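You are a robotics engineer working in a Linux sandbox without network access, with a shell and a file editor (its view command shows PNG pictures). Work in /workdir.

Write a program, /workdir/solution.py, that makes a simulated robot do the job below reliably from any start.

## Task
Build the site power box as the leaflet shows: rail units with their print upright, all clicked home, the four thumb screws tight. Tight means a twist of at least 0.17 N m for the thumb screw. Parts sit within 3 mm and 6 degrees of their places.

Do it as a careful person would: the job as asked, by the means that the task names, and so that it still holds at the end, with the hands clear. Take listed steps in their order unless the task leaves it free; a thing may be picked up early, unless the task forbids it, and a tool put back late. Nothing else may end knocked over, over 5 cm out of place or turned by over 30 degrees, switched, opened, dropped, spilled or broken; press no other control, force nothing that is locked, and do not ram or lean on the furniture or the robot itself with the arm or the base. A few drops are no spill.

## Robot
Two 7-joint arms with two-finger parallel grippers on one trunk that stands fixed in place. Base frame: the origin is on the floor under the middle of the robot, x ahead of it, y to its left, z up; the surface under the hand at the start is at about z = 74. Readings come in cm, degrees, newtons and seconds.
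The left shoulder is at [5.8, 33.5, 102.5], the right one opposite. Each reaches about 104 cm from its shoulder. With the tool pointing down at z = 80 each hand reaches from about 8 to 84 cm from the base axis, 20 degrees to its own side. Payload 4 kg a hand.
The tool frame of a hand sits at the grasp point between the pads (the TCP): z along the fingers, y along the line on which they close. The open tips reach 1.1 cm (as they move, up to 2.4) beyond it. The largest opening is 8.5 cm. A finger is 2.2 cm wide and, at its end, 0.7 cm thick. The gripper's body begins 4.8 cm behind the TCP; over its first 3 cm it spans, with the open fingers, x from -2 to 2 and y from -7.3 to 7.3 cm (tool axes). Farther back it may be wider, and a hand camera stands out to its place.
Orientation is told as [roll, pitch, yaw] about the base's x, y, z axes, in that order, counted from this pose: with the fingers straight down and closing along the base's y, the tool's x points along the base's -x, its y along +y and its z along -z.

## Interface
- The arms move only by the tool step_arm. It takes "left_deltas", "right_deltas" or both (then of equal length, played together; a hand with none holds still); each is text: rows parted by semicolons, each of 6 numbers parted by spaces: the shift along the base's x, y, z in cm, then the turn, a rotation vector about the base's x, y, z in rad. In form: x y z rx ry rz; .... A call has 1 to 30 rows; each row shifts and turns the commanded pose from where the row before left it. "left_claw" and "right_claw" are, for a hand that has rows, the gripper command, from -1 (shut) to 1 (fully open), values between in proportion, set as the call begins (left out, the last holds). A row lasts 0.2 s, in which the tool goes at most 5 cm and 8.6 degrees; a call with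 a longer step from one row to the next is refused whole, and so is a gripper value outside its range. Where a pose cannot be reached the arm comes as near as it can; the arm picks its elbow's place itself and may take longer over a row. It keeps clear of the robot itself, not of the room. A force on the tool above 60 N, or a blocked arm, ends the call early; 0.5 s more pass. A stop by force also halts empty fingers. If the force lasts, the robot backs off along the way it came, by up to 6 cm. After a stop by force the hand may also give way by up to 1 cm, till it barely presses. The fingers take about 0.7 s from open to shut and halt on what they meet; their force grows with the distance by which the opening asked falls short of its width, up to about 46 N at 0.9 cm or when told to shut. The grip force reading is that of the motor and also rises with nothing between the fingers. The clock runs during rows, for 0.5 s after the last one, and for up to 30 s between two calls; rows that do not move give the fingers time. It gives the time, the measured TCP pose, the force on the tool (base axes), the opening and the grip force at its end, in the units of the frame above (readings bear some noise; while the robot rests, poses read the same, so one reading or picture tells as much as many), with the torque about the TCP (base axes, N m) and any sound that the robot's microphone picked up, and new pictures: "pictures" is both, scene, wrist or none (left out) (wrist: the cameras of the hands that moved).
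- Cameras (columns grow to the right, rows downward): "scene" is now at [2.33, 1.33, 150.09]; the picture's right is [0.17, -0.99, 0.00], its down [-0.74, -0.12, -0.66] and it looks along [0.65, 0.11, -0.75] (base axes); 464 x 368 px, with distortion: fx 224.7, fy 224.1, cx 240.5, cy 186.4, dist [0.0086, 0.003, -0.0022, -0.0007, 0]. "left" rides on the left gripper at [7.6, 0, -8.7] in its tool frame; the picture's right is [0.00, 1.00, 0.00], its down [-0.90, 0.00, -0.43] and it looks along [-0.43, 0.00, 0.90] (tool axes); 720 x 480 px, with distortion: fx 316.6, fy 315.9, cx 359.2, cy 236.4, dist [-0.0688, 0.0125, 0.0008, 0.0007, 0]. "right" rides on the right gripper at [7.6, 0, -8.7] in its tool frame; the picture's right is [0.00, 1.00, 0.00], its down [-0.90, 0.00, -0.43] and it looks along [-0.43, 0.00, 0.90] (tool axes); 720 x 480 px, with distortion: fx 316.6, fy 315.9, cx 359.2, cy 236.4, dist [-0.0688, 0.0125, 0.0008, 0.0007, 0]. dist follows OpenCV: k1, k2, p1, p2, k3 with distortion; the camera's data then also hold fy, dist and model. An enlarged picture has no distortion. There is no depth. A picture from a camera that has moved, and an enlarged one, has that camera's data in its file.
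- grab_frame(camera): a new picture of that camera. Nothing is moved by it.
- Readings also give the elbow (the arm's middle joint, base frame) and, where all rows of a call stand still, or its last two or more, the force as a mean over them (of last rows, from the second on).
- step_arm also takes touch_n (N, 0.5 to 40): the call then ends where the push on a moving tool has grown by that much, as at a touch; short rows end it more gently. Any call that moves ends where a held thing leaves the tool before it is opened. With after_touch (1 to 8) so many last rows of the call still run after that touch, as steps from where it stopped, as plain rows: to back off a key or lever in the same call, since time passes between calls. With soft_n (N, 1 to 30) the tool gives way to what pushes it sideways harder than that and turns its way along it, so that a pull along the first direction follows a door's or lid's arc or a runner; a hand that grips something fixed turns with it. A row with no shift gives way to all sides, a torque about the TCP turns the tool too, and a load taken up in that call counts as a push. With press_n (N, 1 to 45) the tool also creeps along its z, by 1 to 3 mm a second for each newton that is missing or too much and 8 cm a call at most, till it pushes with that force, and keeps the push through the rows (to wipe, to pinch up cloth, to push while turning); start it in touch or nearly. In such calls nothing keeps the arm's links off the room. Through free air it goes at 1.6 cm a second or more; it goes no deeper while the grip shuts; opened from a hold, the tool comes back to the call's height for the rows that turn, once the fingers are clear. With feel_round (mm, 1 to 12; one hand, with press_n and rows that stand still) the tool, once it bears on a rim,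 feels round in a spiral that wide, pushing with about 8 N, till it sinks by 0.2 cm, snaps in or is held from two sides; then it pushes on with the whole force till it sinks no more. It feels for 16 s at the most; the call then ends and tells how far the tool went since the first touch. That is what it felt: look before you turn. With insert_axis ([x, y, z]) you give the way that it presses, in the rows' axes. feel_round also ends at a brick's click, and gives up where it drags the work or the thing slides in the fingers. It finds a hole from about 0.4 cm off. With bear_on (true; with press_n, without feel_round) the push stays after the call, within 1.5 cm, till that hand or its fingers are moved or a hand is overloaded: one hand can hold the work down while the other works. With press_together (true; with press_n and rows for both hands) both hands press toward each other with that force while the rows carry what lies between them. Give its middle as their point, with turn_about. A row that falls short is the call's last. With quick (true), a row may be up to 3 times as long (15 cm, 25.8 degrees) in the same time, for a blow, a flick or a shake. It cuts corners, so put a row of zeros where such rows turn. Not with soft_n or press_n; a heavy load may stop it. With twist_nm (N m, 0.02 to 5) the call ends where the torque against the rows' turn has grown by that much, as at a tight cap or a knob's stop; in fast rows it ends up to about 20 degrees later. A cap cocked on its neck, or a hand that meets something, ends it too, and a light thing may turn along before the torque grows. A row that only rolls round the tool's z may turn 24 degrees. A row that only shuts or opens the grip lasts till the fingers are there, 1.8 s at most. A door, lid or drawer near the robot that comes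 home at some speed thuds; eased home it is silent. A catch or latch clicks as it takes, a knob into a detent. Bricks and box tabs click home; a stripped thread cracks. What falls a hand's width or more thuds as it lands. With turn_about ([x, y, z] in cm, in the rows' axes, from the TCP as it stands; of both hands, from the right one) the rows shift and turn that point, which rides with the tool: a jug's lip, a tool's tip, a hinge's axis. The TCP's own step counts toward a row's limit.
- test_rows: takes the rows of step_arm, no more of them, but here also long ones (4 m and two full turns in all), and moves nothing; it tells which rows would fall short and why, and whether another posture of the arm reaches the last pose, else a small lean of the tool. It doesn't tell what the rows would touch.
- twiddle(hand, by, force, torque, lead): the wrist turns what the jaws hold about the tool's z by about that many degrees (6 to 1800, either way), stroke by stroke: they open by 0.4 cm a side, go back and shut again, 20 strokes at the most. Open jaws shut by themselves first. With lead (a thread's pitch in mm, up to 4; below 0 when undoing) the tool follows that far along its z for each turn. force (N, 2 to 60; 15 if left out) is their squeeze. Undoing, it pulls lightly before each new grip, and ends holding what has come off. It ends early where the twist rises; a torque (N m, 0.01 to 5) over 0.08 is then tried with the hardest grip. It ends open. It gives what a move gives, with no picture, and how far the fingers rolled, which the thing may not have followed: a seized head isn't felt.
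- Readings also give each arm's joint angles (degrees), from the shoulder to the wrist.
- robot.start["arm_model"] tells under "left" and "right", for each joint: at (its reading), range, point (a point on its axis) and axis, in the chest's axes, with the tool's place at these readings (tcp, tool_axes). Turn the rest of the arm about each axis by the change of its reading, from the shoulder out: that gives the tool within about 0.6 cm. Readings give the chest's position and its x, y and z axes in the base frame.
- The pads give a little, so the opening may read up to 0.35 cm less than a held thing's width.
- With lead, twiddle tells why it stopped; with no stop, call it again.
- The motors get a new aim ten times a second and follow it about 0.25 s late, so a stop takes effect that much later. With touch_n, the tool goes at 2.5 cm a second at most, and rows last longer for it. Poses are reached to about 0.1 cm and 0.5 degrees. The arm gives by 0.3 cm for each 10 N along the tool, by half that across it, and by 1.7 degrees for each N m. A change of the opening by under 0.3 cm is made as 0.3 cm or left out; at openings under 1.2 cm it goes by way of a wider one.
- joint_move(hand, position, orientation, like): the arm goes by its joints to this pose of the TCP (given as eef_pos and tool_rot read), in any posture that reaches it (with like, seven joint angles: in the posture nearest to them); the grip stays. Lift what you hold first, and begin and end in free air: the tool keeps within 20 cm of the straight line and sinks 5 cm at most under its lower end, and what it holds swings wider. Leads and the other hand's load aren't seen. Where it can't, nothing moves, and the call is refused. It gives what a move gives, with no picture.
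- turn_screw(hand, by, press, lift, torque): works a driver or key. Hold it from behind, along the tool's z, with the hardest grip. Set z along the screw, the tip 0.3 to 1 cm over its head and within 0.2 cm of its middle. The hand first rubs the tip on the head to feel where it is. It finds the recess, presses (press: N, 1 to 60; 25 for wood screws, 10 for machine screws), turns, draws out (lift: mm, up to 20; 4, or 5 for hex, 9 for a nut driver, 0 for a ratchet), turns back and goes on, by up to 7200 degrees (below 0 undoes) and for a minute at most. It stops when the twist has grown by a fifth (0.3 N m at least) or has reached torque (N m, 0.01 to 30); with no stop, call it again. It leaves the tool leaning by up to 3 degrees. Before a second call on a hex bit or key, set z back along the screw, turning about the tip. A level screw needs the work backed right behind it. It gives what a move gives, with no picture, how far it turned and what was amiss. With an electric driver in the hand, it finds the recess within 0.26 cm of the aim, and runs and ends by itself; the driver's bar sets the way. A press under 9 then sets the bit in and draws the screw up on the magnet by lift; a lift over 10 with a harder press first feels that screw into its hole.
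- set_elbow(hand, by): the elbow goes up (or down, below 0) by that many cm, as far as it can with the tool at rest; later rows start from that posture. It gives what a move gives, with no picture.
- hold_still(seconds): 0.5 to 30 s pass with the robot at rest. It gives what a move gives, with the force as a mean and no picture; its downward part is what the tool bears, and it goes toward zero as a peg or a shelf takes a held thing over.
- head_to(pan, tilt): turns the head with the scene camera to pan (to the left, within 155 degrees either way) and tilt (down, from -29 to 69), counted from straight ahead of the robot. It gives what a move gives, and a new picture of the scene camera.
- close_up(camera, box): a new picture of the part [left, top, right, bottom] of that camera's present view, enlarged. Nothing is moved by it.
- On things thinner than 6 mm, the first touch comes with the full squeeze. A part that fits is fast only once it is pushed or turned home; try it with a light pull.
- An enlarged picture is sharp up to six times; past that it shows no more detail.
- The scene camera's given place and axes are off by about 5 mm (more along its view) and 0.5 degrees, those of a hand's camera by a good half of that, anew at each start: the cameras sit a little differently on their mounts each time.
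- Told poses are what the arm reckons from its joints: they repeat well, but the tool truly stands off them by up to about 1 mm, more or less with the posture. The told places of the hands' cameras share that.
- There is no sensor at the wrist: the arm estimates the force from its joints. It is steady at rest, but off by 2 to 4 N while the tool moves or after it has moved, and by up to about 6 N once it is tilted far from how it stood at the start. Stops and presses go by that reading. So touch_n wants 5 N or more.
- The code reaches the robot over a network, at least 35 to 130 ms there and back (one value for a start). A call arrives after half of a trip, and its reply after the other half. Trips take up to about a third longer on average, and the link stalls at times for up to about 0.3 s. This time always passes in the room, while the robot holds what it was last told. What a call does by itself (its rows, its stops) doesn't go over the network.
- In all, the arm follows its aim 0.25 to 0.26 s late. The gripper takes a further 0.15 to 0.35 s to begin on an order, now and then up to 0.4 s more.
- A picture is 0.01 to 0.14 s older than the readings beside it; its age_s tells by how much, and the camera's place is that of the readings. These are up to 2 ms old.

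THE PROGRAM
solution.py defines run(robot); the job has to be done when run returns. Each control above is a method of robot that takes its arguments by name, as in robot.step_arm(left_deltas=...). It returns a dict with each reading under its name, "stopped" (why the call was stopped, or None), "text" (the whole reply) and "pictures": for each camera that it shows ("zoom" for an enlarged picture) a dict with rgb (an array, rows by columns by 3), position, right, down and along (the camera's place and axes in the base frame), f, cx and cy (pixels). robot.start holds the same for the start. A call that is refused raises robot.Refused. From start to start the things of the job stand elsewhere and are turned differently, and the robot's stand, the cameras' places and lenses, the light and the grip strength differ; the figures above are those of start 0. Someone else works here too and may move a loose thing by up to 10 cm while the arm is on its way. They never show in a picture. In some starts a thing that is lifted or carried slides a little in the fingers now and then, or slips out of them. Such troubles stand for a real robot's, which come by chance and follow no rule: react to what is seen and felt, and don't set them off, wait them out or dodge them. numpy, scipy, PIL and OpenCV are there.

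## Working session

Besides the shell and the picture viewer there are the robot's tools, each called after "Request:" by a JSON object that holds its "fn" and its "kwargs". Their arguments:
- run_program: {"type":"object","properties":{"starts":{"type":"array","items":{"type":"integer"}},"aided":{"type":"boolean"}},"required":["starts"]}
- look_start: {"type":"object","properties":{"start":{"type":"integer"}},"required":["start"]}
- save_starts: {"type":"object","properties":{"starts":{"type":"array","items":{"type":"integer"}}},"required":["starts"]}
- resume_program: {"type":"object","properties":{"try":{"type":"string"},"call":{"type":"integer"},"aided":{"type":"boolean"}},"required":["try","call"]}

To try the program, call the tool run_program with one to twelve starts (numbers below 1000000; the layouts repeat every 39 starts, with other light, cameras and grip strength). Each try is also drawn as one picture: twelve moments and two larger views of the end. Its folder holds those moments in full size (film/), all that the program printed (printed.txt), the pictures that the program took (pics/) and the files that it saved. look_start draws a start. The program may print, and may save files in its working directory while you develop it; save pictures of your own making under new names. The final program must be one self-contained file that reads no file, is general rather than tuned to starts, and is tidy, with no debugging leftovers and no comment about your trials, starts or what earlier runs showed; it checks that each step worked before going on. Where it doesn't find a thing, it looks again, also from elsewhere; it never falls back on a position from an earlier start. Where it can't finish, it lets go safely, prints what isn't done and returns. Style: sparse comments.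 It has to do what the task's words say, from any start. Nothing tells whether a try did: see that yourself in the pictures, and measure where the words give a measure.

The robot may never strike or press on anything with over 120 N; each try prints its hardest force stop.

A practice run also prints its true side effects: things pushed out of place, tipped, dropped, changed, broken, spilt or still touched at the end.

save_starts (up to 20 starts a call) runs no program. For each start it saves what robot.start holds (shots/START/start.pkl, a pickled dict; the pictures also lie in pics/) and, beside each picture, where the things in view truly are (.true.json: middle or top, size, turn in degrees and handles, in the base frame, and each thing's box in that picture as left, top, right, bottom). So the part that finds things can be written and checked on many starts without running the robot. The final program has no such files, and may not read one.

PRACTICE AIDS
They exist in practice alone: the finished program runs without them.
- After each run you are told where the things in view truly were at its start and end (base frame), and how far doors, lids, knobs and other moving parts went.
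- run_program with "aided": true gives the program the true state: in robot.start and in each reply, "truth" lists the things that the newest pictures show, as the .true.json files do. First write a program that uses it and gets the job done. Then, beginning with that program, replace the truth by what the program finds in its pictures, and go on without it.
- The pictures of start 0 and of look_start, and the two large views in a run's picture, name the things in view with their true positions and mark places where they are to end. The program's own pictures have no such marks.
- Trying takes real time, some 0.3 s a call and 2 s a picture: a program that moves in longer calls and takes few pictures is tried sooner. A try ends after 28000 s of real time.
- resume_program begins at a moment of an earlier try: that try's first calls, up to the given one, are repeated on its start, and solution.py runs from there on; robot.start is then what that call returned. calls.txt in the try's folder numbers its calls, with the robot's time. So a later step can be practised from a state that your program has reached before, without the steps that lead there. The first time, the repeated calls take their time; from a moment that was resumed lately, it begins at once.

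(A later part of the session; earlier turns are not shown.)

Request:
{"fn": "run_program", "kwargs": {"starts": [464,474,491,467,452,488,478,361], "aided": true}}

```text
start 464: the program ran to its end; ended at 372 s after 209 calls; force stops 0; side effects: none; picture: runs/054_start464/film.png
truly, at the start (base frame, cm): power box case middle [65.0, 0.0, 76.7], turned -90.0 degrees; copper busbar middle [45.7, -1.8, 75.4], turned -90.0 degrees; cable gland middle [49.8, 16.4, 75.7], turned 158.0 degrees; power box cover middle [68.7, 38.3, 76.2], turned -95.0 degrees; main switch middle [79.0, -15.6, 75.8], turned -176.0 degrees; earth leakage trip middle [77.7, -26.2, 75.8], turned 119.0 degrees; surge arrester middle [76.7, -52.1, 74.9], turned 39.0 degrees; supply lamp middle [72.1, -37.2, 74.9], turned -42.0 degrees; circuit breaker middle [53.5, -48.5, 74.9], turned 30.0 degrees; circuit breaker middle [60.9, -29.4, 74.9], turned -155.0 degrees; circuit breaker middle [63.4, -20.4, 74.9], turned -77.0 degrees; neutral block middle [43.8, -46.0, 74.9], turned 89.0 degrees; earth block middle [88.5, -38.9, 74.9], turned -166.0 degrees; yellow site outlet middle [60.8, -50.8, 76.6], turned 108.0 degrees; blue site outlet middle [45.6, -34.3, 76.6], turned 70.0 degrees; blue site outlet middle [57.1, -37.7, 76.6], turned 58.0 degrees
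truly, at the end (base frame, cm): power box case middle [65.0, 0.1, 76.7], turned -90.0 degrees; copper busbar middle [45.7, -1.8, 75.4], turned -90.0 degrees; cable gland middle [49.8, 16.4, 75.7], turned 158.0 degrees; power box cover middle [65.1, 0.0, 81.0], turned -90.0 degrees; main switch middle [69.2, 9.8, 78.0], turned -90.0 degrees; earth leakage trip middle [77.7, -26.2, 75.8], turned 119.0 degrees; surge arrester middle [76.7, -52.1, 74.9], turned 39.0 degrees; supply lamp middle [72.1, -37.2, 74.9], turned -42.0 degrees; circuit breaker middle [53.5, -48.5, 74.9], turned 30.0 degrees; circuit breaker middle [60.9, -29.4, 74.9], turned -155.0 degrees; circuit breaker middle [63.4, -20.4, 74.9], turned -77.0 degrees; neutral block middle [43.8, -46.0, 74.9], turned 89.0 degrees; earth block middle [69.2, -10.5, 77.6], turned -90.0 degrees; yellow site outlet middle [59.6, 7.7, 78.5], turned -90.0 degrees; blue site outlet middle [45.6, -34.3, 76.6], turned 70.0 degrees; blue site outlet middle [57.1, -37.7, 76.6], turned 58.0 degrees
clicks 0
calls 208 cpu 85 real 594

start 474: the program ran to its end; ended at 392 s after 218 calls; force stops 0; side effects: none; picture: runs/054_start474/film.png
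truly, at the start (base frame, cm): power box case middle [64.4, -2.7, 76.7], turned -89.0 degrees; copper busbar middle [44.2, 4.1, 75.4], turned -113.0 degrees; cable gland middle [48.9, 20.2, 75.7], turned 165.0 degrees; power box cover middle [68.3, 33.2, 76.2], turned -104.0 degrees; main switch middle [60.7, -49.3, 75.8], turned -18.0 degrees; earth leakage trip middle [62.9, -31.6, 75.8], turned -178.0 degrees; surge arrester middle [71.2, -44.5, 74.9], turned -4.0 degrees; supply lamp middle [84.8, -42.4, 74.9], turned -67.0 degrees; circuit breaker middle [60.0, -21.4, 77.4], turned -84.0 degrees; circuit breaker middle [55.3, -25.2, 77.4], turned -90.0 degrees; circuit breaker middle [75.5, -25.9, 74.9], turned -163.0 degrees; neutral block middle [46.3, -44.5, 74.9], turned -60.0 degrees; earth block middle [56.9, -41.1, 74.9], turned -98.0 degrees; yellow site outlet middle [79.8, -15.8, 76.6], turned 180.0 degrees; blue site outlet middle [47.0, -13.7, 76.6], turned -36.0 degrees; blue site outlet middle [45.0, -27.0, 77.9], turned -76.0 degrees
truly, at the end (base frame, cm): power box case middle [64.4, -2.7, 76.7], turned -89.0 degrees; copper busbar middle [44.2, 4.1, 75.4], turned -113.0 degrees; cable gland middle [48.9, 20.2, 75.7], turned 165.0 degrees; power box cover middle [64.5, -2.7, 81.0], turned -89.0 degrees; main switch middle [68.4, 7.1, 78.0], turned -89.0 degrees; earth leakage trip middle [62.9, -31.6, 75.8], turned -178.0 degrees; surge arrester middle [71.2, -44.5, 74.9], turned -4.0 degrees; supply lamp middle [84.8, -42.4, 74.9], turned -67.0 degrees; circuit breaker middle [60.0, -21.4, 77.4], turned -84.0 degrees; circuit breaker middle [55.3, -25.2, 77.4], turned -90.0 degrees; circuit breaker middle [75.5, -25.9, 74.9], turned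 -163.0 degrees; neutral block middle [46.3, -44.5, 74.9], turned -60.0 degrees; earth block middle [68.8, -13.2, 77.6], turned -89.0 degrees; yellow site outlet middle [58.8, 4.8, 78.5], turned -89.0 degrees; blue site outlet middle [47.0, -13.7, 76.6], turned -36.0 degrees; blue site outlet middle [45.0, -27.0, 77.9], turned -76.0 degrees
Mishap while fitting the main switch: the fingers did not close on the main switch.
clicks 0
calls 217 cpu 92 real 616

start 491: the program ran to its end; ended at 611 s after 321 calls; force stops 0; side effects: none; picture: runs/054_start491/film.png
truly, at the start (base frame, cm): power box case middle [69.0, 12.3, 76.7], turned -78.0 degrees; copper busbar middle [42.4, 9.0, 75.4], turned 94.0 degrees; cable gland middle [42.1, -4.9, 75.7], turned 112.0 degrees; power box cover middle [76.6, 54.6, 76.2], turned -80.0 degrees; main switch middle [69.7, -39.7, 75.8], turned 63.0 degrees; earth leakage trip middle [57.8, -39.1, 75.8], turned -136.0 degrees; surge arrester middle [81.0, -21.7, 77.0], turned -90.0 degrees; supply lamp middle [86.6, -31.5, 74.9], turned -162.0 degrees; circuit breaker middle [58.4, -26.1, 74.9], turned -86.0 degrees; circuit breaker middle [46.0, -38.0, 74.9], turned -164.0 degrees; circuit breaker middle [56.3, -10.8, 74.9], turned 177.0 degrees; neutral block middle [76.7, -12.4, 74.9], turned -161.0 degrees; earth block middle [67.8, -28.6, 77.0], turned -15.0 degrees; yellow site outlet middle [48.3, -16.7, 76.6], turned -59.0 degrees; blue site outlet middle [66.0, -13.0, 76.6], turned 97.0 degrees; blue site outlet middle [48.0, -27.6, 76.6], turned -94.0 degrees
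truly, at the end (base frame, cm): power box case middle [68.9, 12.2, 76.7], turned -78.0 degrees; copper busbar middle [42.4, 9.0, 75.4], turned 94.0 degrees; cable gland middle [42.1, -4.9, 75.7], turned 112.0 degrees; power box cover middle [69.0, 12.2, 81.0], turned -78.0 degrees; main switch middle [71.0, 22.6, 78.0], turned -78.0 degrees; earth leakage trip middle [57.8, -39.1, 75.8], turned -136.0 degrees; surge arrester middle [81.0, -21.7, 77.0], turned -90.0 degrees; supply lamp middle [86.6, -31.5, 74.9], turned -162.0 degrees; circuit breaker middle [58.4, -26.1, 74.9], turned -86.0 degrees; circuit breaker middle [46.0, -38.0, 74.9], turned -164.0 degrees; circuit breaker middle [56.3, -10.8, 74.9], turned 177.0 degrees; neutral block middle [76.7, -12.4, 74.9], turned -161.0 degrees; earth block middle [75.3, 2.7, 77.6], turned -78.0 degrees; yellow site outlet middle [62.0, 18.5, 78.5], turned -78.0 degrees; blue site outlet middle [66.0, -13.0, 76.6], turned 97.0 degrees; blue site outlet middle [48.0, -27.6, 76.6], turned -94.0 degrees
Mishap while fitting the main switch: the left arm was interrupted: stopped in row 1 (left hand): the held thing left the tool; the commanded pose is now the measured one.
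Mishap while fitting the main switch: the left arm was interrupted: stopped in row 10 (left hand): the held thing left the tool; the commanded pose is now the measured one.
Mishap while fitting the main switch: the left arm was interrupted: stopped in row 4 (left hand): the held thing left the tool; the commanded pose is now the measured one.
Mishap while fitting the window: a part under the window has come loose.
clicks 0
calls 320 cpu 147 real 823

start 467: the program ran to its end; ended at 409 s after 206 calls; force stops 0; side effects: none; picture: runs/054_start467/film.png
truly, at the start (base frame, cm): power box case middle [70.0, -5.0, 76.7], turned -90.0 degrees; copper busbar middle [46.7, -4.5, 75.4], turned 94.0 degrees; cable gland middle [48.6, 33.4, 75.7], turned 5.0 degrees; power box cover middle [77.3, 29.3, 76.2], turned -95.0 degrees; main switch middle [76.5, -53.0, 75.8], turned -26.0 degrees; earth leakage trip middle [66.1, -60.1, 75.8], turned 8.0 degrees; surge arrester middle [93.5, -35.2, 74.9], turned 23.0 degrees; supply lamp middle [57.5, -28.2, 74.9], turned 171.0 degrees; circuit breaker middle [77.3, -35.4, 74.9], turned -152.0 degrees; circuit breaker middle [68.9, -25.5, 74.9], turned 149.0 degrees; circuit breaker middle [65.9, -40.6, 74.9], turned -90.0 degrees; neutral block middle [55.2, -58.0, 74.9], turned -160.0 degrees; earth block middle [45.7, -53.3, 74.9], turned 178.0 degrees; yellow site outlet middle [49.1, -21.0, 76.6], turned 95.0 degrees; blue site outlet middle [48.9, -32.0, 76.6], turned 83.0 degrees; blue site outlet middle [52.0, -43.6, 76.6], turned 23.0 degrees
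truly, at the end (base frame, cm): power box case middle [70.1, -4.9, 76.7], turned -90.0 degrees; copper busbar middle [46.7, -4.5, 75.4], turned 94.0 degrees; cable gland middle [48.6, 33.4, 75.7], turned 5.0 degrees; power box cover middle [70.1, -4.9, 81.0], turned -90.0 degrees; main switch middle [74.2, 4.8, 78.0], turned -90.0 degrees; earth leakage trip middle [66.1, -60.1, 75.8], turned 8.0 degrees; surge arrester middle [93.5, -35.2, 74.9], turned 23.0 degrees; supply lamp middle [57.5, -28.2, 74.9], turned 171.0 degrees; circuit breaker middle [77.3, -35.4, 74.9], turned -152.0 degrees; circuit breaker middle [68.9, -25.5, 74.9], turned 149.0 degrees; circuit breaker middle [65.9, -40.6, 74.9], turned -90.0 degrees; neutral block middle [55.2, -58.0, 74.9], turned -160.0 degrees; earth block middle [74.3, -15.5, 77.7], turned -90.0 degrees; yellow site outlet middle [64.6, 2.7, 78.5], turned -90.0 degrees; blue site outlet middle [48.9, -32.0, 76.6], turned 83.0 degrees; blue site outlet middle [52.0, -43.6, 76.6], turned 23.0 degrees
Mishap while fitting the window: a part under the window has come loose.
clicks 0
calls 205 cpu 82 real 584

start 452: the program ran to its end; ended at 361 s after 199 calls; force stops 0; side effects: none; picture: runs/054_start452/film.png
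truly, at the start (base frame, cm): power box case middle [69.0, 12.3, 76.7], turned -78.0 degrees; copper busbar middle [42.3, 9.0, 75.4], turned 94.0 degrees; cable gland middle [42.1, -4.8, 75.7], turned 112.0 degrees; power box cover middle [76.6, 54.6, 76.2], turned -80.0 degrees; main switch middle [69.7, -39.6, 75.8], turned 63.0 degrees; earth leakage trip middle [57.8, -39.1, 75.8], turned -136.0 degrees; surge arrester middle [81.0, -21.7, 77.0], turned -90.0 degrees; supply lamp middle [86.6, -31.5, 74.9], turned -162.0 degrees; circuit breaker middle [58.4, -26.1, 74.9], turned -86.0 degrees; circuit breaker middle [46.0, -37.9, 74.9], turned -164.0 degrees; circuit breaker middle [56.3, -10.7, 74.9], turned 177.0 degrees; neutral block middle [76.7, -12.3, 74.9], turned -161.0 degrees; earth block middle [67.8, -28.6, 77.0], turned -15.0 degrees; yellow site outlet middle [48.3, -16.7, 76.6], turned -59.0 degrees; blue site outlet middle [66.0, -13.0, 76.6], turned 97.0 degrees; blue site outlet middle [48.0, -27.5, 76.6], turned -94.0 degrees
truly, at the end (base frame, cm): power box case middle [69.0, 12.3, 76.7], turned -78.0 degrees; copper busbar middle [42.3, 9.0, 75.4], turned 94.0 degrees; cable gland middle [42.1, -4.8, 75.7], turned 112.0 degrees; power box cover middle [69.1, 12.3, 81.0], turned -78.0 degrees; main switch middle [71.0, 22.7, 78.0], turned -78.0 degrees; earth leakage trip middle [57.8, -39.1, 75.8], turned -136.0 degrees; surge arrester middle [81.0, -21.7, 77.0], turned -90.0 degrees; supply lamp middle [86.6, -31.5, 74.9], turned -162.0 degrees; circuit breaker middle [58.4, -26.1, 74.9], turned -86.0 degrees; circuit breaker middle [46.0, -37.9, 74.9], turned -164.0 degrees; circuit breaker middle [56.3, -10.7, 74.9], turned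 177.0 degrees; neutral block middle [76.7, -12.3, 74.9], turned -161.0 degrees; earth block middle [75.4, 2.8, 77.6], turned -78.0 degrees; yellow site outlet middle [62.1, 18.6, 78.5], turned -78.0 degrees; blue site outlet middle [66.0, -13.0, 76.6], turned 97.0 degrees; blue site outlet middle [48.0, -27.5, 76.6], turned -94.0 degrees
clicks 0
calls 198 cpu 86 real 605

start 488: the program ran to its end; ended at 487 s after 258 calls; force stops 0; side effects: none; picture: runs/054_start488/film.png
truly, at the start (base frame, cm): power box case middle [65.7, 11.1, 76.7], turned -88.0 degrees; copper busbar middle [40.9, -14.5, 75.4], turned -91.0 degrees; cable gland middle [48.9, 35.0, 75.7], turned -4.0 degrees; power box cover middle [72.2, 47.6, 76.2], turned 91.0 degrees; main switch middle [63.9, -10.9, 75.8], turned 141.0 degrees; earth leakage trip middle [75.6, -10.9, 75.8], turned -75.0 degrees; surge arrester middle [52.3, -42.0, 74.9], turned -135.0 degrees; supply lamp middle [77.3, -35.5, 74.9], turned 161.0 degrees; circuit breaker middle [79.1, -28.1, 74.9], turned -122.0 degrees; circuit breaker middle [42.2, -30.3, 74.9], turned 145.0 degrees; circuit breaker middle [80.7, 3.3, 74.9], turned 172.0 degrees; neutral block middle [64.4, -34.3, 74.9], turned -95.0 degrees; earth block middle [64.9, -22.9, 74.9], turned -28.0 degrees; yellow site outlet middle [46.8, -10.6, 77.9], turned -102.0 degrees; blue site outlet middle [48.6, -19.7, 76.6], turned 155.0 degrees; blue site outlet middle [51.0, -29.5, 76.6], turned 58.0 degrees
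truly, at the end (base frame, cm): power box case middle [65.7, 11.1, 76.7], turned -88.0 degrees; copper busbar middle [40.9, -14.5, 75.4], turned -91.0 degrees; cable gland middle [48.9, 35.0, 75.7], turned -4.0 degrees; power box cover middle [65.8, 11.0, 81.0], turned -88.0 degrees; main switch middle [69.6, 20.9, 78.0], turned -88.0 degrees; earth leakage trip middle [75.6, -10.9, 75.8], turned -75.0 degrees; surge arrester middle [52.3, -42.0, 74.9], turned -135.0 degrees; supply lamp middle [77.3, -35.5, 74.9], turned 161.0 degrees; circuit breaker middle [79.1, -28.1, 74.9], turned -122.0 degrees; circuit breaker middle [42.2, -30.3, 74.9], turned 145.0 degrees; circuit breaker middle [80.7, 3.3, 74.9], turned 172.0 degrees; neutral block middle [64.4, -34.3, 74.9], turned -95.0 degrees; earth block middle [70.2, 0.6, 77.6], turned -88.0 degrees; yellow site outlet middle [60.1, 18.5, 78.5], turned -88.0 degrees; blue site outlet middle [48.6, -19.7, 76.6], turned 155.0 degrees; blue site outlet middle [51.0, -29.5, 76.6], turned 58.0 degrees
Mishap while fitting the main switch: the left arm was interrupted: stopped in row 6 (left hand): the held thing left the tool; the commanded pose is now the measured one.
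Mishap while fitting the window: the fingers met something at the window.
clicks 0
calls 257 cpu 112 real 711

start 478: the program ran to its end; ended at 339 s after 174 calls; force stops 0; side effects: none; picture: runs/054_start478/film.png
truly, at the start (base frame, cm): power box case middle [60.1, 1.6, 76.7], turned 91.0 degrees; copper busbar middle [33.7, 0.7, 75.4], turned 104.0 degrees; cable gland middle [35.3, 43.7, 75.7], turned 8.0 degrees; power box cover middle [58.2, 41.7, 76.2], turned 87.0 degrees; main switch middle [35.8, -29.5, 75.8], turned 176.0 degrees; earth leakage trip middle [36.1, -19.5, 75.8], turned 86.0 degrees; surge arrester middle [71.0, -49.8, 74.9], turned 167.0 degrees; supply lamp middle [65.0, -35.8, 74.9], turned -171.0 degrees; circuit breaker middle [53.2, -16.7, 77.4], turned -85.0 degrees; circuit breaker middle [61.8, -26.7, 77.4], turned -61.0 degrees; circuit breaker middle [49.3, -55.2, 74.9], turned -12.0 degrees; neutral block middle [54.7, -36.1, 74.9], turned 13.0 degrees; earth block middle [73.9, -18.5, 74.9], turned -75.0 degrees; yellow site outlet middle [45.8, -31.8, 76.6], turned -78.0 degrees; blue site outlet middle [38.8, -45.9, 76.6], turned -4.0 degrees; blue site outlet middle [35.7, -38.7, 77.9], turned -92.0 degrees
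truly, at the end (base frame, cm): power box case middle [60.1, 1.6, 76.7], turned 91.0 degrees; copper busbar middle [33.7, 0.7, 75.4], turned 104.0 degrees; cable gland middle [35.3, 43.7, 75.7], turned 8.0 degrees; power box cover middle [60.1, 1.6, 81.0], turned 91.0 degrees; main switch middle [56.0, -8.1, 78.0], turned 91.0 degrees; earth leakage trip middle [36.1, -19.5, 75.8], turned 86.0 degrees; surge arrester middle [71.0, -49.8, 74.9], turned 167.0 degrees; supply lamp middle [65.0, -35.8, 74.9], turned -171.0 degrees; circuit breaker middle [53.2, -16.7, 77.4], turned -85.0 degrees; circuit breaker middle [61.8, -26.7, 77.4], turned -61.0 degrees; circuit breaker middle [49.3, -55.2, 74.9], turned -12.0 degrees; neutral block middle [54.7, -36.1, 74.9], turned 13.0 degrees; earth block middle [55.7, 12.2, 77.6], turned 91.0 degrees; yellow site outlet middle [65.6, -5.9, 78.5], turned 91.0 degrees; blue site outlet middle [38.8, -45.9, 76.6], turned -4.0 degrees; blue site outlet middle [35.7, -38.7, 77.9], turned -92.0 degrees
Mishap while fitting the window: the left arm was interrupted: stopped in row 5 (left hand): the held thing left the tool; the commanded pose is now the measured one.
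clicks 0
calls 173 cpu 85 real 485

start 361: the program ran to its end; ended at 387 s after 204 calls; force stops 0; side effects: none; picture: runs/054_start361/film.png
truly, at the start (base frame, cm): power box case middle [60.1, 1.6, 76.7], turned 91.0 degrees; copper busbar middle [33.7, 0.7, 75.4], turned 104.0 degrees; cable gland middle [35.3, 43.6, 75.7], turned 8.0 degrees; power box cover middle [58.3, 41.7, 76.2], turned 87.0 degrees; main switch middle [35.8, -29.5, 75.8], turned 176.0 degrees; earth leakage trip middle [36.1, -19.6, 75.8], turned 86.0 degrees; surge arrester middle [71.0, -49.8, 74.9], turned 167.0 degrees; supply lamp middle [65.0, -35.8, 74.9], turned -171.0 degrees; circuit breaker middle [53.2, -16.7, 77.4], turned -85.0 degrees; circuit breaker middle [61.8, -26.8, 77.4], turned -61.0 degrees; circuit breaker middle [49.3, -55.2, 74.9], turned -12.0 degrees; neutral block middle [54.7, -36.1, 74.9], turned 13.0 degrees; earth block middle [73.9, -18.5, 74.9], turned -75.0 degrees; yellow site outlet middle [45.8, -31.8, 76.6], turned -78.0 degrees; blue site outlet middle [38.8, -46.0, 76.6], turned -4.0 degrees; blue site outlet middle [35.7, -38.7, 77.9], turned -92.0 degrees
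truly, at the end (base frame, cm): power box case middle [60.1, 1.6, 76.7], turned 91.0 degrees; copper busbar middle [33.7, 0.7, 75.4], turned 104.0 degrees; cable gland middle [35.3, 43.6, 75.7], turned 8.0 degrees; power box cover middle [60.2, 1.7, 81.0], turned 91.0 degrees; main switch middle [56.0, -8.1, 78.0], turned 91.0 degrees; earth leakage trip middle [36.1, -19.6, 75.8], turned 86.0 degrees; surge arrester middle [71.0, -49.8, 74.9], turned 167.0 degrees; supply lamp middle [65.0, -35.8, 74.9], turned -171.0 degrees; circuit breaker middle [53.2, -16.7, 77.4], turned -85.0 degrees; circuit breaker middle [61.8, -26.8, 77.4], turned -61.0 degrees; circuit breaker middle [49.3, -55.2, 74.9], turned -12.0 degrees; neutral block middle [54.7, -36.1, 74.9], turned 13.0 degrees; earth block middle [55.8, 12.1, 77.6], turned 90.0 degrees; yellow site outlet middle [65.6, -5.9, 78.5], turned 91.0 degrees; blue site outlet middle [38.8, -46.0, 76.6], turned -4.0 degrees; blue site outlet middle [35.7, -38.7, 77.9], turned -92.0 degrees
Mishap while fitting the window: a part under the window has come loose.
clicks 0
calls 203 cpu 87 real 574
```

```bash
cd /workdir && for d in runs/054_*; do echo $d; sed -n '/READY/,$p' $d/log.txt | grep "EXP\|READY\|FAILED\|poke\|locate\|heard" | grep -v "bad hover" | sed 's/yaw.*| err/err/; s/step_.*heard/heard/' | cut -c1-150; done
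```

```text
runs/054_start361
READY 135 0
  locate 0.90 [-2.23, -0.0, -0.0, -0.0, -0.0, 0.0, 0.0, 0.0, 1.7] 10.0
EXP locate err before [-0.09 -0.05  0.  ] after [0.14 0.12 0.  ]
EXP bad press true off [ 0.44 -0.    0.3 ] err w [-0.02  0.05 -0.2 ] c [-0.02  0.03] clicks 0
#157 316s heard: pop
EXP bad press true off [-0.57 -0.1  -0.  ] err w [ 0.03  0.1  -0.15] c [-0.    0.06] clicks -1
EXP touch true off [-0.08  0.    0.1 ] err w [ 0.06  0.   -0.24] c [0.03 0.03] clicks -1
FAILED a part under the window has come loose 
#182 350s heard: snap
NOTE poke earth block left 0.0 0
  locate 0.92 [-2.21, -0.0, -0.35, -0.0, 0.0, 0.0, 0.0, 1.81, 2.34] 10.0
EXP locate err before [ 0.25 -0.    0.  ] after [-0.06 -0.29  0.  ]
EXP touch true off [ 0.03 -0.1   0.1 ] err w [-0.11  0.1  -0.09] c [-0.05  0.07] clicks 0
#198 377s heard: snap
EXP press true off [ 0.03 -0.1  -0.  ] err w [-0.14  0.09 -0.16] c [-0.05  0.07] clicks 1
EXP end true off [ 0.03 -0.1  -0.  ] err w [-0.05  0.15  2.36] c [-0.05  0.07] clicks 0
runs/054_start452
READY 127 0
  locate 0.96 [-0.08, -0.01, -0.42, -0.0, 0.0, 0.01, 0.01, 0.01, 2.16] 10.0
EXP locate err before [ 0.1  -0.03  0.  ] after [ 0.01 -0.1   0.  ]
EXP bad press true off [-0.38  0.08  0.3 ] err w [-0.02 -0.03 -0.17] c [ 0.09 -0.  ] clicks 0
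EXP bad press true off [0.63 0.06 0.4 ] err w [-0.04 -0.   -0.16] c [ 0.05 -0.01] clicks 0
#158 308s heard: pop
#159 310s heard: snap
EXP bad press true off [-0.39  0.08  0.3 ] err w [-0.1  -0.05 -0.18] c [0.02 0.01] clicks 0
EXP bad press true off [0.75 0.14 0.4 ] err w [-0.05 -0.02 -0.15] c [0.02 0.04] clicks 0
EXP bad press true off [-0.09  0.12  0.1 ] err w [-0.04 -0.02 -0.12] c [0.01 0.03] clicks 0
#183 339s heard: pop
#185 342s heard: snap
EXP bad press true off [0.44 0.11 0.3 ] err w [-0.11 -0.04 -0.14] c [-0.01 -0.01] clicks 0
EXP touch true off [ 0.01 -0.    0.2 ] err w [-0.03  0.01 -0.09] c [ 0.01 -0.  ] clicks 0
#193 352s heard: snap
EXP press true off [ 0.03  0.1  -0.  ] err w [-0.03 -0.08 -0.15] c [ 0.01 -0.  ] clicks 1
EXP end true off [ 0.03  0.1  -0.  ] err w [-0.02 -0.18  2.26] c [ 0.01 -0.  ] clicks 0
runs/054_start464
READY 139 0
  locate 0.90 [-2.15, -0.0, -0.0, -0.0, -0.0, 0.0, 0.35, 0.0, 2.04] 10.0
EXP locate err before [-0.25  0.01  0.  ] after [-0.08  0.04  0.  ]
EXP bad press true off [0.38 0.2  0.5 ] err w [-0.11  0.03 -0.21] c [-0.16  0.16] clicks 0
EXP bad press true off [-0.41  0.1   0.3 ] err w [-0.17  0.07 -0.26] c [-0.14  0.19] clicks 0
EXP bad press true off [0.69 0.2  0.4 ] err w [-0.11 -0.01 -0.17] c [-0.13  0.18] clicks 0
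#179 335s heard: pop
EXP bad press true off [-0.51  0.2   0.3 ] err w [-0.21  0.   -0.25] c [-0.11  0.18] clicks -1
#181 336s heard: snap
EXP bad press true off [0.39 0.1  0.4 ] err w [-0.09  0.03 -0.19] c [-0.11  0.19] clicks 0
EXP bad press true off [-0.31  0.2   0.3 ] err w [-0.16  0.02 -0.24] c [-0.11  0.21] clicks 0
EXP touch true off [0.09 0.1  0.1 ] err w [-0.15  0.06 -0.16] c [-0.07  0.21] clicks 0
#203 362s heard: snap
EXP press true off [ 0.09  0.1  -0.  ] err w [-0.15  0.05 -0.21] c [-0.07  0.21] clicks 1
EXP end true off [ 0.09  0.1  -0.  ] err w [-0.17  0.09  2.26] c [-0.07  0.21] clicks 0
runs/054_start467
READY 135 0
  locate 0.96 [-1.84, -0.0, -0.0, -0.0, 0.0, 0.0, 0.0, 1.7, 1.99] 10.0
EXP locate err before [-0.14  0.04  0.  ] after [-0.21  0.05  0.  ]
EXP bad press true off [-0.4  0.1  0.3] err w [ 0.08  0.   -0.29] c [0.03 0.02] clicks 0
#153 317s heard: pop
EXP touch true off [-0.1  0.   0.1] err w [ 0.06  0.03 -0.07] c [-0.03 -0.01] clicks -1
FAILED a part under the window has come loose 
NOTE poke earth block right 15.0 -1
NOTE poke main switch right 30.0 -1
NOTE poke yellow outlet right 0.0 -1
  locate 0.87 [-1.58, -0.92, -0.92, -0.0, 0.0, 0.0, 0.0, 1.96, 1.99] 10.0
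EXP locate err before [ 0.44 -0.07  0.  ] after [ 0.12 -0.38  0.  ]
EXP touch true off [-0.27  0.1   0.3 ] err w [-0.01  0.08 -0.05] c [-0.27  0.14] clicks 0
#200 399s heard: snap
EXP press true off [-0.07  0.   -0.  ] err w [ 0.07  0.07 -0.45] c [-0.27  0.04] clicks 1
EXP end true off [-0.07  0.   -0.  ] err w [0.07 0.15 1.92] c [-0.27  0.04] clicks 0
runs/054_start474
READY 148 0
  locate 0.96 [-2.03, -2.01, -0.4, -0.0, -0.0, 0.0, 0.0, 0.0, 2.07] 10.0
EXP locate err before [-0.24  0.13  0.  ] after [-0.13  0.12  0.  ]
EXP bad press true off [0.69 0.09 0.4 ] err w [-0.3   0.07 -0.2 ] c [-0.14  0.01] clicks 0
EXP bad press true off [-0.41  0.11  0.3 ] err w [-0.25  0.01 -0.25] c [-0.26  0.08] clicks 0
EXP bad press true off [0.68 0.09 0.4 ] err w [-0.21  0.09 -0.15] c [-0.23  0.08] clicks 0
#187 352s heard: pop
#188 354s heard: snap
EXP bad press true off [-0.52  0.11  0.3 ] err w [-0.23  0.05 -0.26] c [-0.25  0.12] clicks 0
#196 363s heard: pop
EXP bad press true off [0.38 0.09 0.5 ] err w [-0.23  0.15 -0.32] c [-0.21  0.15] clicks -1
#198 364s heard: snap
EXP bad press true off [-0.32  0.11  0.3 ] err w [-0.23  0.09 -0.28] c [-0.23  0.16] clicks 0
EXP touch true off [0.08 0.1  0.1 ] err w [-0.28  0.05 -0.15] c [-0.2   0.13] clicks 0
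#212 382s heard: snap
EXP press true off [-0.02  0.1  -0.  ] err w [-0.17  0.04 -0.21] c [-0.2   0.13] clicks 1
EXP end true off [-0.02  0.1  -0.  ] err w [-0.17  0.05  2.15] c [-0.2   0.13] clicks 0
runs/054_start478
READY 136 0
  locate 0.99 [-1.81, -0.0, -0.0, -0.0, 0.0, 0.0, 0.0, 0.0, 2.16] 10.0
EXP locate err before [ 0.2  -0.09  0.  ] after [0.13 0.04 0.  ]
FAILED the left arm was interrupted: stopped in row 5 (left hand): the held thing left the tool; the commanded pose is now the measured one 
  locate 0.96 [-1.88, -0.01, -0.0, -0.0, -0.0, 0.0, 0.0, 0.0, 2.0] 10.0
EXP locate err before [-0.12  0.14  0.  ] after [-0.03  0.1   0.  ]
EXP touch true off [-0.04  0.    0.1 ] err w [-0.07  0.03 -0.12] c [-0.08  0.06] clicks 0
#168 331s heard: snap
EXP press true off [-0.04  0.   -0.  ] err w [-0.06  0.06 -0.14] c [-0.08  0.06] clicks 1
EXP end true off [-0.04  0.   -0.  ] err w [0.01 0.14 2.34] c [-0.08  0.06] clicks 0
runs/054_start488
READY 172 0
  locate 0.96 [-1.94, -0.01, -0.0, -0.0, -0.0, 0.0, 0.0, 0.0, 1.98] 10.0
EXP locate err before [ 0.1  -0.15  0.  ] after [ 0.15 -0.24  0.  ]
FAILED the fingers met something at the window 
  locate 0.98 [-2.21, -0.0, -0.0, -0.0, -0.0, 0.0, 0.36, 0.0, 2.2] 10.0
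EXP locate err before [ 0.05 -0.13  0.  ] after [ 0.11 -0.01  0.  ]
EXP bad press true off [0.43 0.09 0.3 ] err w [-0.02 -0.17 -0.15] c [-0.04 -0.17] clicks 0
EXP bad press true off [-0.38  0.01  0.3 ] err w [-0.06 -0.11 -0.29] c [ 0.01 -0.15] clicks 0
#212 427s heard: pop
#213 428s heard: snap
EXP bad press true off [0.52 0.09 0.6 ] err w [-0.03 -0.2  -0.22] c [-0.01 -0.15] clicks 0
EXP bad press true off [-0.49  0.11  0.6 ] err w [-0.01 -0.22 -0.45] c [ 0.01 -0.13] clicks 0
EXP bad press true off [0.52 0.19 0.6 ] err w [-0.02 -0.29 -0.38] c [ 0.01 -0.16] clicks 0
EXP bad press true off [-0.28  0.11  0.3 ] err w [-0.02 -0.23 -0.51] c [ 0.01 -0.12] clicks 0
EXP touch true off [0.12 0.1  0.3 ] err w [-0.01 -0.26 -0.52] c [-0.01 -0.11] clicks 0
#252 478s heard: snap
EXP press true off [ 0.02  0.1  -0.  ] err w [ 0.06 -0.29 -0.52] c [-0.01 -0.11] clicks 1
EXP end true off [ 0.02  0.1  -0.  ] err w [-0.   -0.15  1.92] c [-0.01 -0.11] clicks 0
runs/054_start491
READY 219 0
  locate 0.92 [-2.12, -0.0, -0.4, -0.0, -0.0, 0.0, 0.0, 0.0, 2.1] 10.0
EXP locate err before [-0.04 -0.03  0.  ] after [-0.01 -0.04  0.  ]
EXP bad press true off [ 0.7  -0.05  0.4 ] err w [-0.16  0.08  0.14] c [0.07 0.03] clicks 0
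EXP bad press true off [-0.29  0.06  0.3 ] err w [-0.12  0.   -0.03] c [-0.01  0.01] clicks 0
EXP bad press true off [ 0.8  -0.07  0.4 ] err w [-0.1   0.04  0.02] c [ 0.04 -0.02] clicks 0
EXP bad press true off [-0.32 -0.04  0.3 ] err w [-0.19  0.14  0.03] c [0.06 0.02] clicks 0
#263 517s heard: pop
#264 519s heard: snap
#270 526s heard: pop
EXP bad press true off [ 0.53  0.09 -0.  ] err w [-0.13  0.04  0.01] c [-0.06 -0.04] clicks -1
EXP touch true off [ 0.2  -0.05  0.3 ] err w [-0.08  0.02 -0.02] c [ 0.03 -0.03] clicks -1
FAILED a part under the window has come loose 
NOTE poke earth block left 30.0 -1
#299 575s heard: snap
NOTE poke main switch left 0.0 0
  locate 0.97 [-1.85, -0.0, -0.0, -0.0, -0.0, 0.0, 0.0, 1.72, 2.0] 10.0
EXP locate err before [0.13 0.03 0.  ] after [ 0.06 -0.06  0.  ]
EXP touch true off [0.02 0.1  0.1 ] err w [-0.03 -0.11 -0.02] c [ 0.06 -0.07] clicks 0
#315 602s heard: snap
EXP press true off [ 0.02  0.1  -0.  ] err w [-0.02 -0.09 -0.09] c [ 0.06 -0.07] clicks 1
EXP end true off [ 0.02  0.1  -0.  ] err w [ 0.01 -0.16  2.38] c [ 0.06 -0.07] clicks 0
```

```bash
cd /workdir && sed -n '/^#149 /,/poke yellow/p' runs/054_start467/log.txt | cut -c1-170; grep -B5 -A1 "poke" runs/054_start491/log.txt runs/054_start361/log.txt -h | cut -c1-150
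```

```text
#149 313s step_ Ldeltas=4 touch_n=10 | [74.18 -4.4  83.19] t31 F[-1. -0. -0.] g5.39 STOP  4 : touch 
#150 314s step_ Ldeltas=2 touch_n=25 | [74.31 -4.37 83.15] t31 F[-7.  0. 18.] g5.39  
EXP bad press true off [-0.4  0.1  0.3] yaw 0.0 tilt 1 [79.8, 82.7] | err w [ 0.08  0.   -0.29] c [0.03 0.02] clicks 0
#152 315s step_ Ldeltas=2 | [74.33 -4.36 83.14] t31 F[-2. -2.  3.] g5.39  
#153 317s step_ Ldeltas=4 | [74.14 -5.25 88.49] t30 F[-1. -1. -2.] g5.39  heard: pop
  look v154 odd [] case 0.65 d0.07o e[-0.  0.  0.]; screw  0.95 d0.01o 
  hold 0.91 [ 0.05 -0.02 -0.12] [-0.1 -1.9 -0.1] 
#155 318s step_ Ldeltas=1 | [74.27 -5.1  88.56] t32 F[-1. -0. -2.] g5.39  
EXP bad hover true off [0.4 0.1 5.6] yaw 0.0 tilt 0 [85.4, 87.9] | err w [ 0.03 -0.03 -0.05] c [-0.02 -0.03] clicks -1
#157 320s step_ Ldeltas=2 | [74.24 -5.19 90.01] t32 F[-1. -0. -1.] g5.39  
#158 321s step_ Ldeltas=2 | [74.24 -4.65 88.36] t32 F[-1. -0. -2.] g5.39  
  look v159 odd [] case 0.69 d0.02o e[-0.  0.  0.]; screw  0.95 d0.02o 
  hold 0.92 [ 0.01 -0.03 -0.04] [ 0.  -0.1 -0.1] 
#160 323s step_ Ldeltas=1 | [74.13 -4.64 88.42] t33 F[-2. -0. -1.] g5.39  
#161 326s step_ Ldeltas=4 touch_n=10 | [74.19 -4.64 83.  ] t33 F[-2. -0.  1.] g5.39 STOP  4 : touch 
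  proud 0.03
EXP touch true off [-0.1  0.   0.1] yaw 0.0 tilt 0 [79.9, 82.3] | err w [ 0.06  0.03 -0.07] c [-0.03 -0.01] clicks -1
FAILED a part under the window has come loose 
#163 328s step_ Ldeltas=2 | [74.15 -4.61 84.52] t33 F[-2. -1. -3.] g5.39  
#164 331s step_ Ldeltas=11 | [72.05 25.42 79.14] t33 F[-2. -1. -2.] g5.39  
  look v165 odd [] 
  hold 0.97 [-0.02  0.04  0.09] [-0.1 -0.1 -0. ] 
#166 332s step_ Ldeltas=1 | [72.12 25.51 79.12] t33 F[-2. -1. -2.] g5.39  
#167 334s step_ Ldeltas=2 touch_n=10 | [72.06 25.45 77.07] t33 F[-1. -2. -1.] g5.39  
#168 335s step_ Ldeltas=1 Lclaw=0.4 | [72.06 25.45 77.09] t33 F[-1. -2. -1.] g5.92  
#169 336s step_ Ldeltas=2 | [72.05 25.46 79.61] t33 F[-2. -1. -1.] g5.92  
== window at call 169 cpu 77 real 504
#170 338s step_ Ldeltas=6 Lclaw=1.0 | [70.02 17.09 97.45] t45 F[-2. -0. -1.] g8.53  
#172 343s step_ Ldeltas=14 Lclaw=1.0 | [ 35.93  47.99 104.94] t0 F[ 0. -1. -0.] g8.53  
#173 346s step_ Rdeltas=13 Rclaw=-1.0 | [ 75.39 -15.35  85.26] t15 F[-1.  0.  0.] g0.00  
#174 347s step_ Rdeltas=1 touch_n=10 | [ 75.35 -15.32  83.54] t15 F[-1. -0. -0.] g0.00  
#175 349s step_ Rdeltas=4 touch_n=40 | [ 75.51 -15.19  83.15] t16 F[-13.  -3.  34.] g0.00  
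NOTE poke earth block right 15.0 -1
#176 350s step_ Rdeltas=2 | [ 75.38 -15.42  85.78] t15 F[-0.  0. -0.] g0.00  
#177 356s step_ Rdeltas=25 Rclaw=-1.0 | [74.59  4.87 86.18] t30 F[-1. -1.  0.] g0.00  
#178 358s step_ Rdeltas=2 touch_n=10 | [74.65  4.93 83.5 ] t30 F[-1.  1.  1.] g0.00  
#179 360s step_ Rdeltas=4 touch_n=40 | [74.67  4.98 83.09] t31 F[-18.  -9.  34.] g0.00  
NOTE poke main switch right 30.0 -1
#180 361s step_ Rdeltas=2 | [74.67  4.93 85.56] t30 F[-0.  1. -1.] g0.00  
#181 365s step_ Rdeltas=15 Rclaw=-1.0 | [64.57  2.85 86.91] t0 F[-0.  0. -1.] g0.00  
#182 366s step_ Rdeltas=1 touch_n=10 | [64.47  2.77 85.09] t0 F[-0.  0.  0.] g0.00  
#183 368s step_ Rdeltas=4 touch_n=40 | [64.46  2.8  84.69] t1 F[-13.  -7.  37.] g0.00  
NOTE poke yellow outlet right 0.0 -1
== window at call 289 cpu 143 real 755
#290 552s step_ Ldeltas=13 Lclaw=1.0 | [ 57.32   5.39 103.72] t25 F[-0.  0. -0.] g8.51  
#292 559s step_ Ldeltas=27 Lclaw=-1.0 | [75.77  2.91 85.4 ] t30 F[ 1. -1.  1.] g0.00  
#293 560s step_ Ldeltas=1 touch_n=10 | [75.78  2.85 83.46] t30 F[-2.  1.  2.] g0.00  
#294 562s step_ Ldeltas=4 touch_n=40 | [75.75  2.84 83.19] t31 F[-17.   8.  36.] g0.00  
NOTE poke earth block left 30.0 -1
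#295 563s step_ Ldeltas=2 | [75.7   2.89 85.5 ] t30 F[ 0. -0. -1.] g0.00  
#296 570s step_ Ldeltas=30 Lclaw=-1.0 | [72.54 20.04 85.78] t4 F[ 2. -0.  1.] g0.00  
#297 572s step_ Ldeltas=6 Lclaw=-1.0 | [71.9  22.9  85.81] t0 F[ 1. -2. -1.] g0.00  
#298 573s step_ Ldeltas=2 touch_n=10 | [71.94 22.79 83.37] t0 F[-1. -1.  2.] g0.00  
#299 575s step_ Ldeltas=4 touch_n=40 | [71.96 22.83 83.01] t0 F[1. 1. 3.] g0.00 STOP  4 : touch heard: snap
NOTE poke main switch left 0.0 0
#300 576s step_ Ldeltas=1 | [71.96 22.77 85.37] t0 F[-2. -0.  1.] g0.00  
--
== window at call 177 cpu 84 real 520
#178 343s step_ Ldeltas=9 Lclaw=1.0 | [ 60.11  14.89 103.68] t25 F[ 1.  1. -1.] g8.53  
#180 347s step_ Ldeltas=6 Lclaw=-1.0 | [54.66 12.23 85.08] t0 F[ 1. -1.  1.] g0.00  
#181 348s step_ Ldeltas=1 touch_n=10 | [54.72 12.19 83.41] t0 F[2. 0. 1.] g0.00  
#182 350s step_ Ldeltas=4 touch_n=40 | [54.72 12.2  82.98] t0 F[-3.  0.  5.] g0.00 STOP  4 : touch heard: snap
NOTE poke earth block left 0.0 0
#183 351s step_ Ldeltas=1 | [54.77 12.17 85.44] t0 F[1. 0. 0.] g0.00  
```

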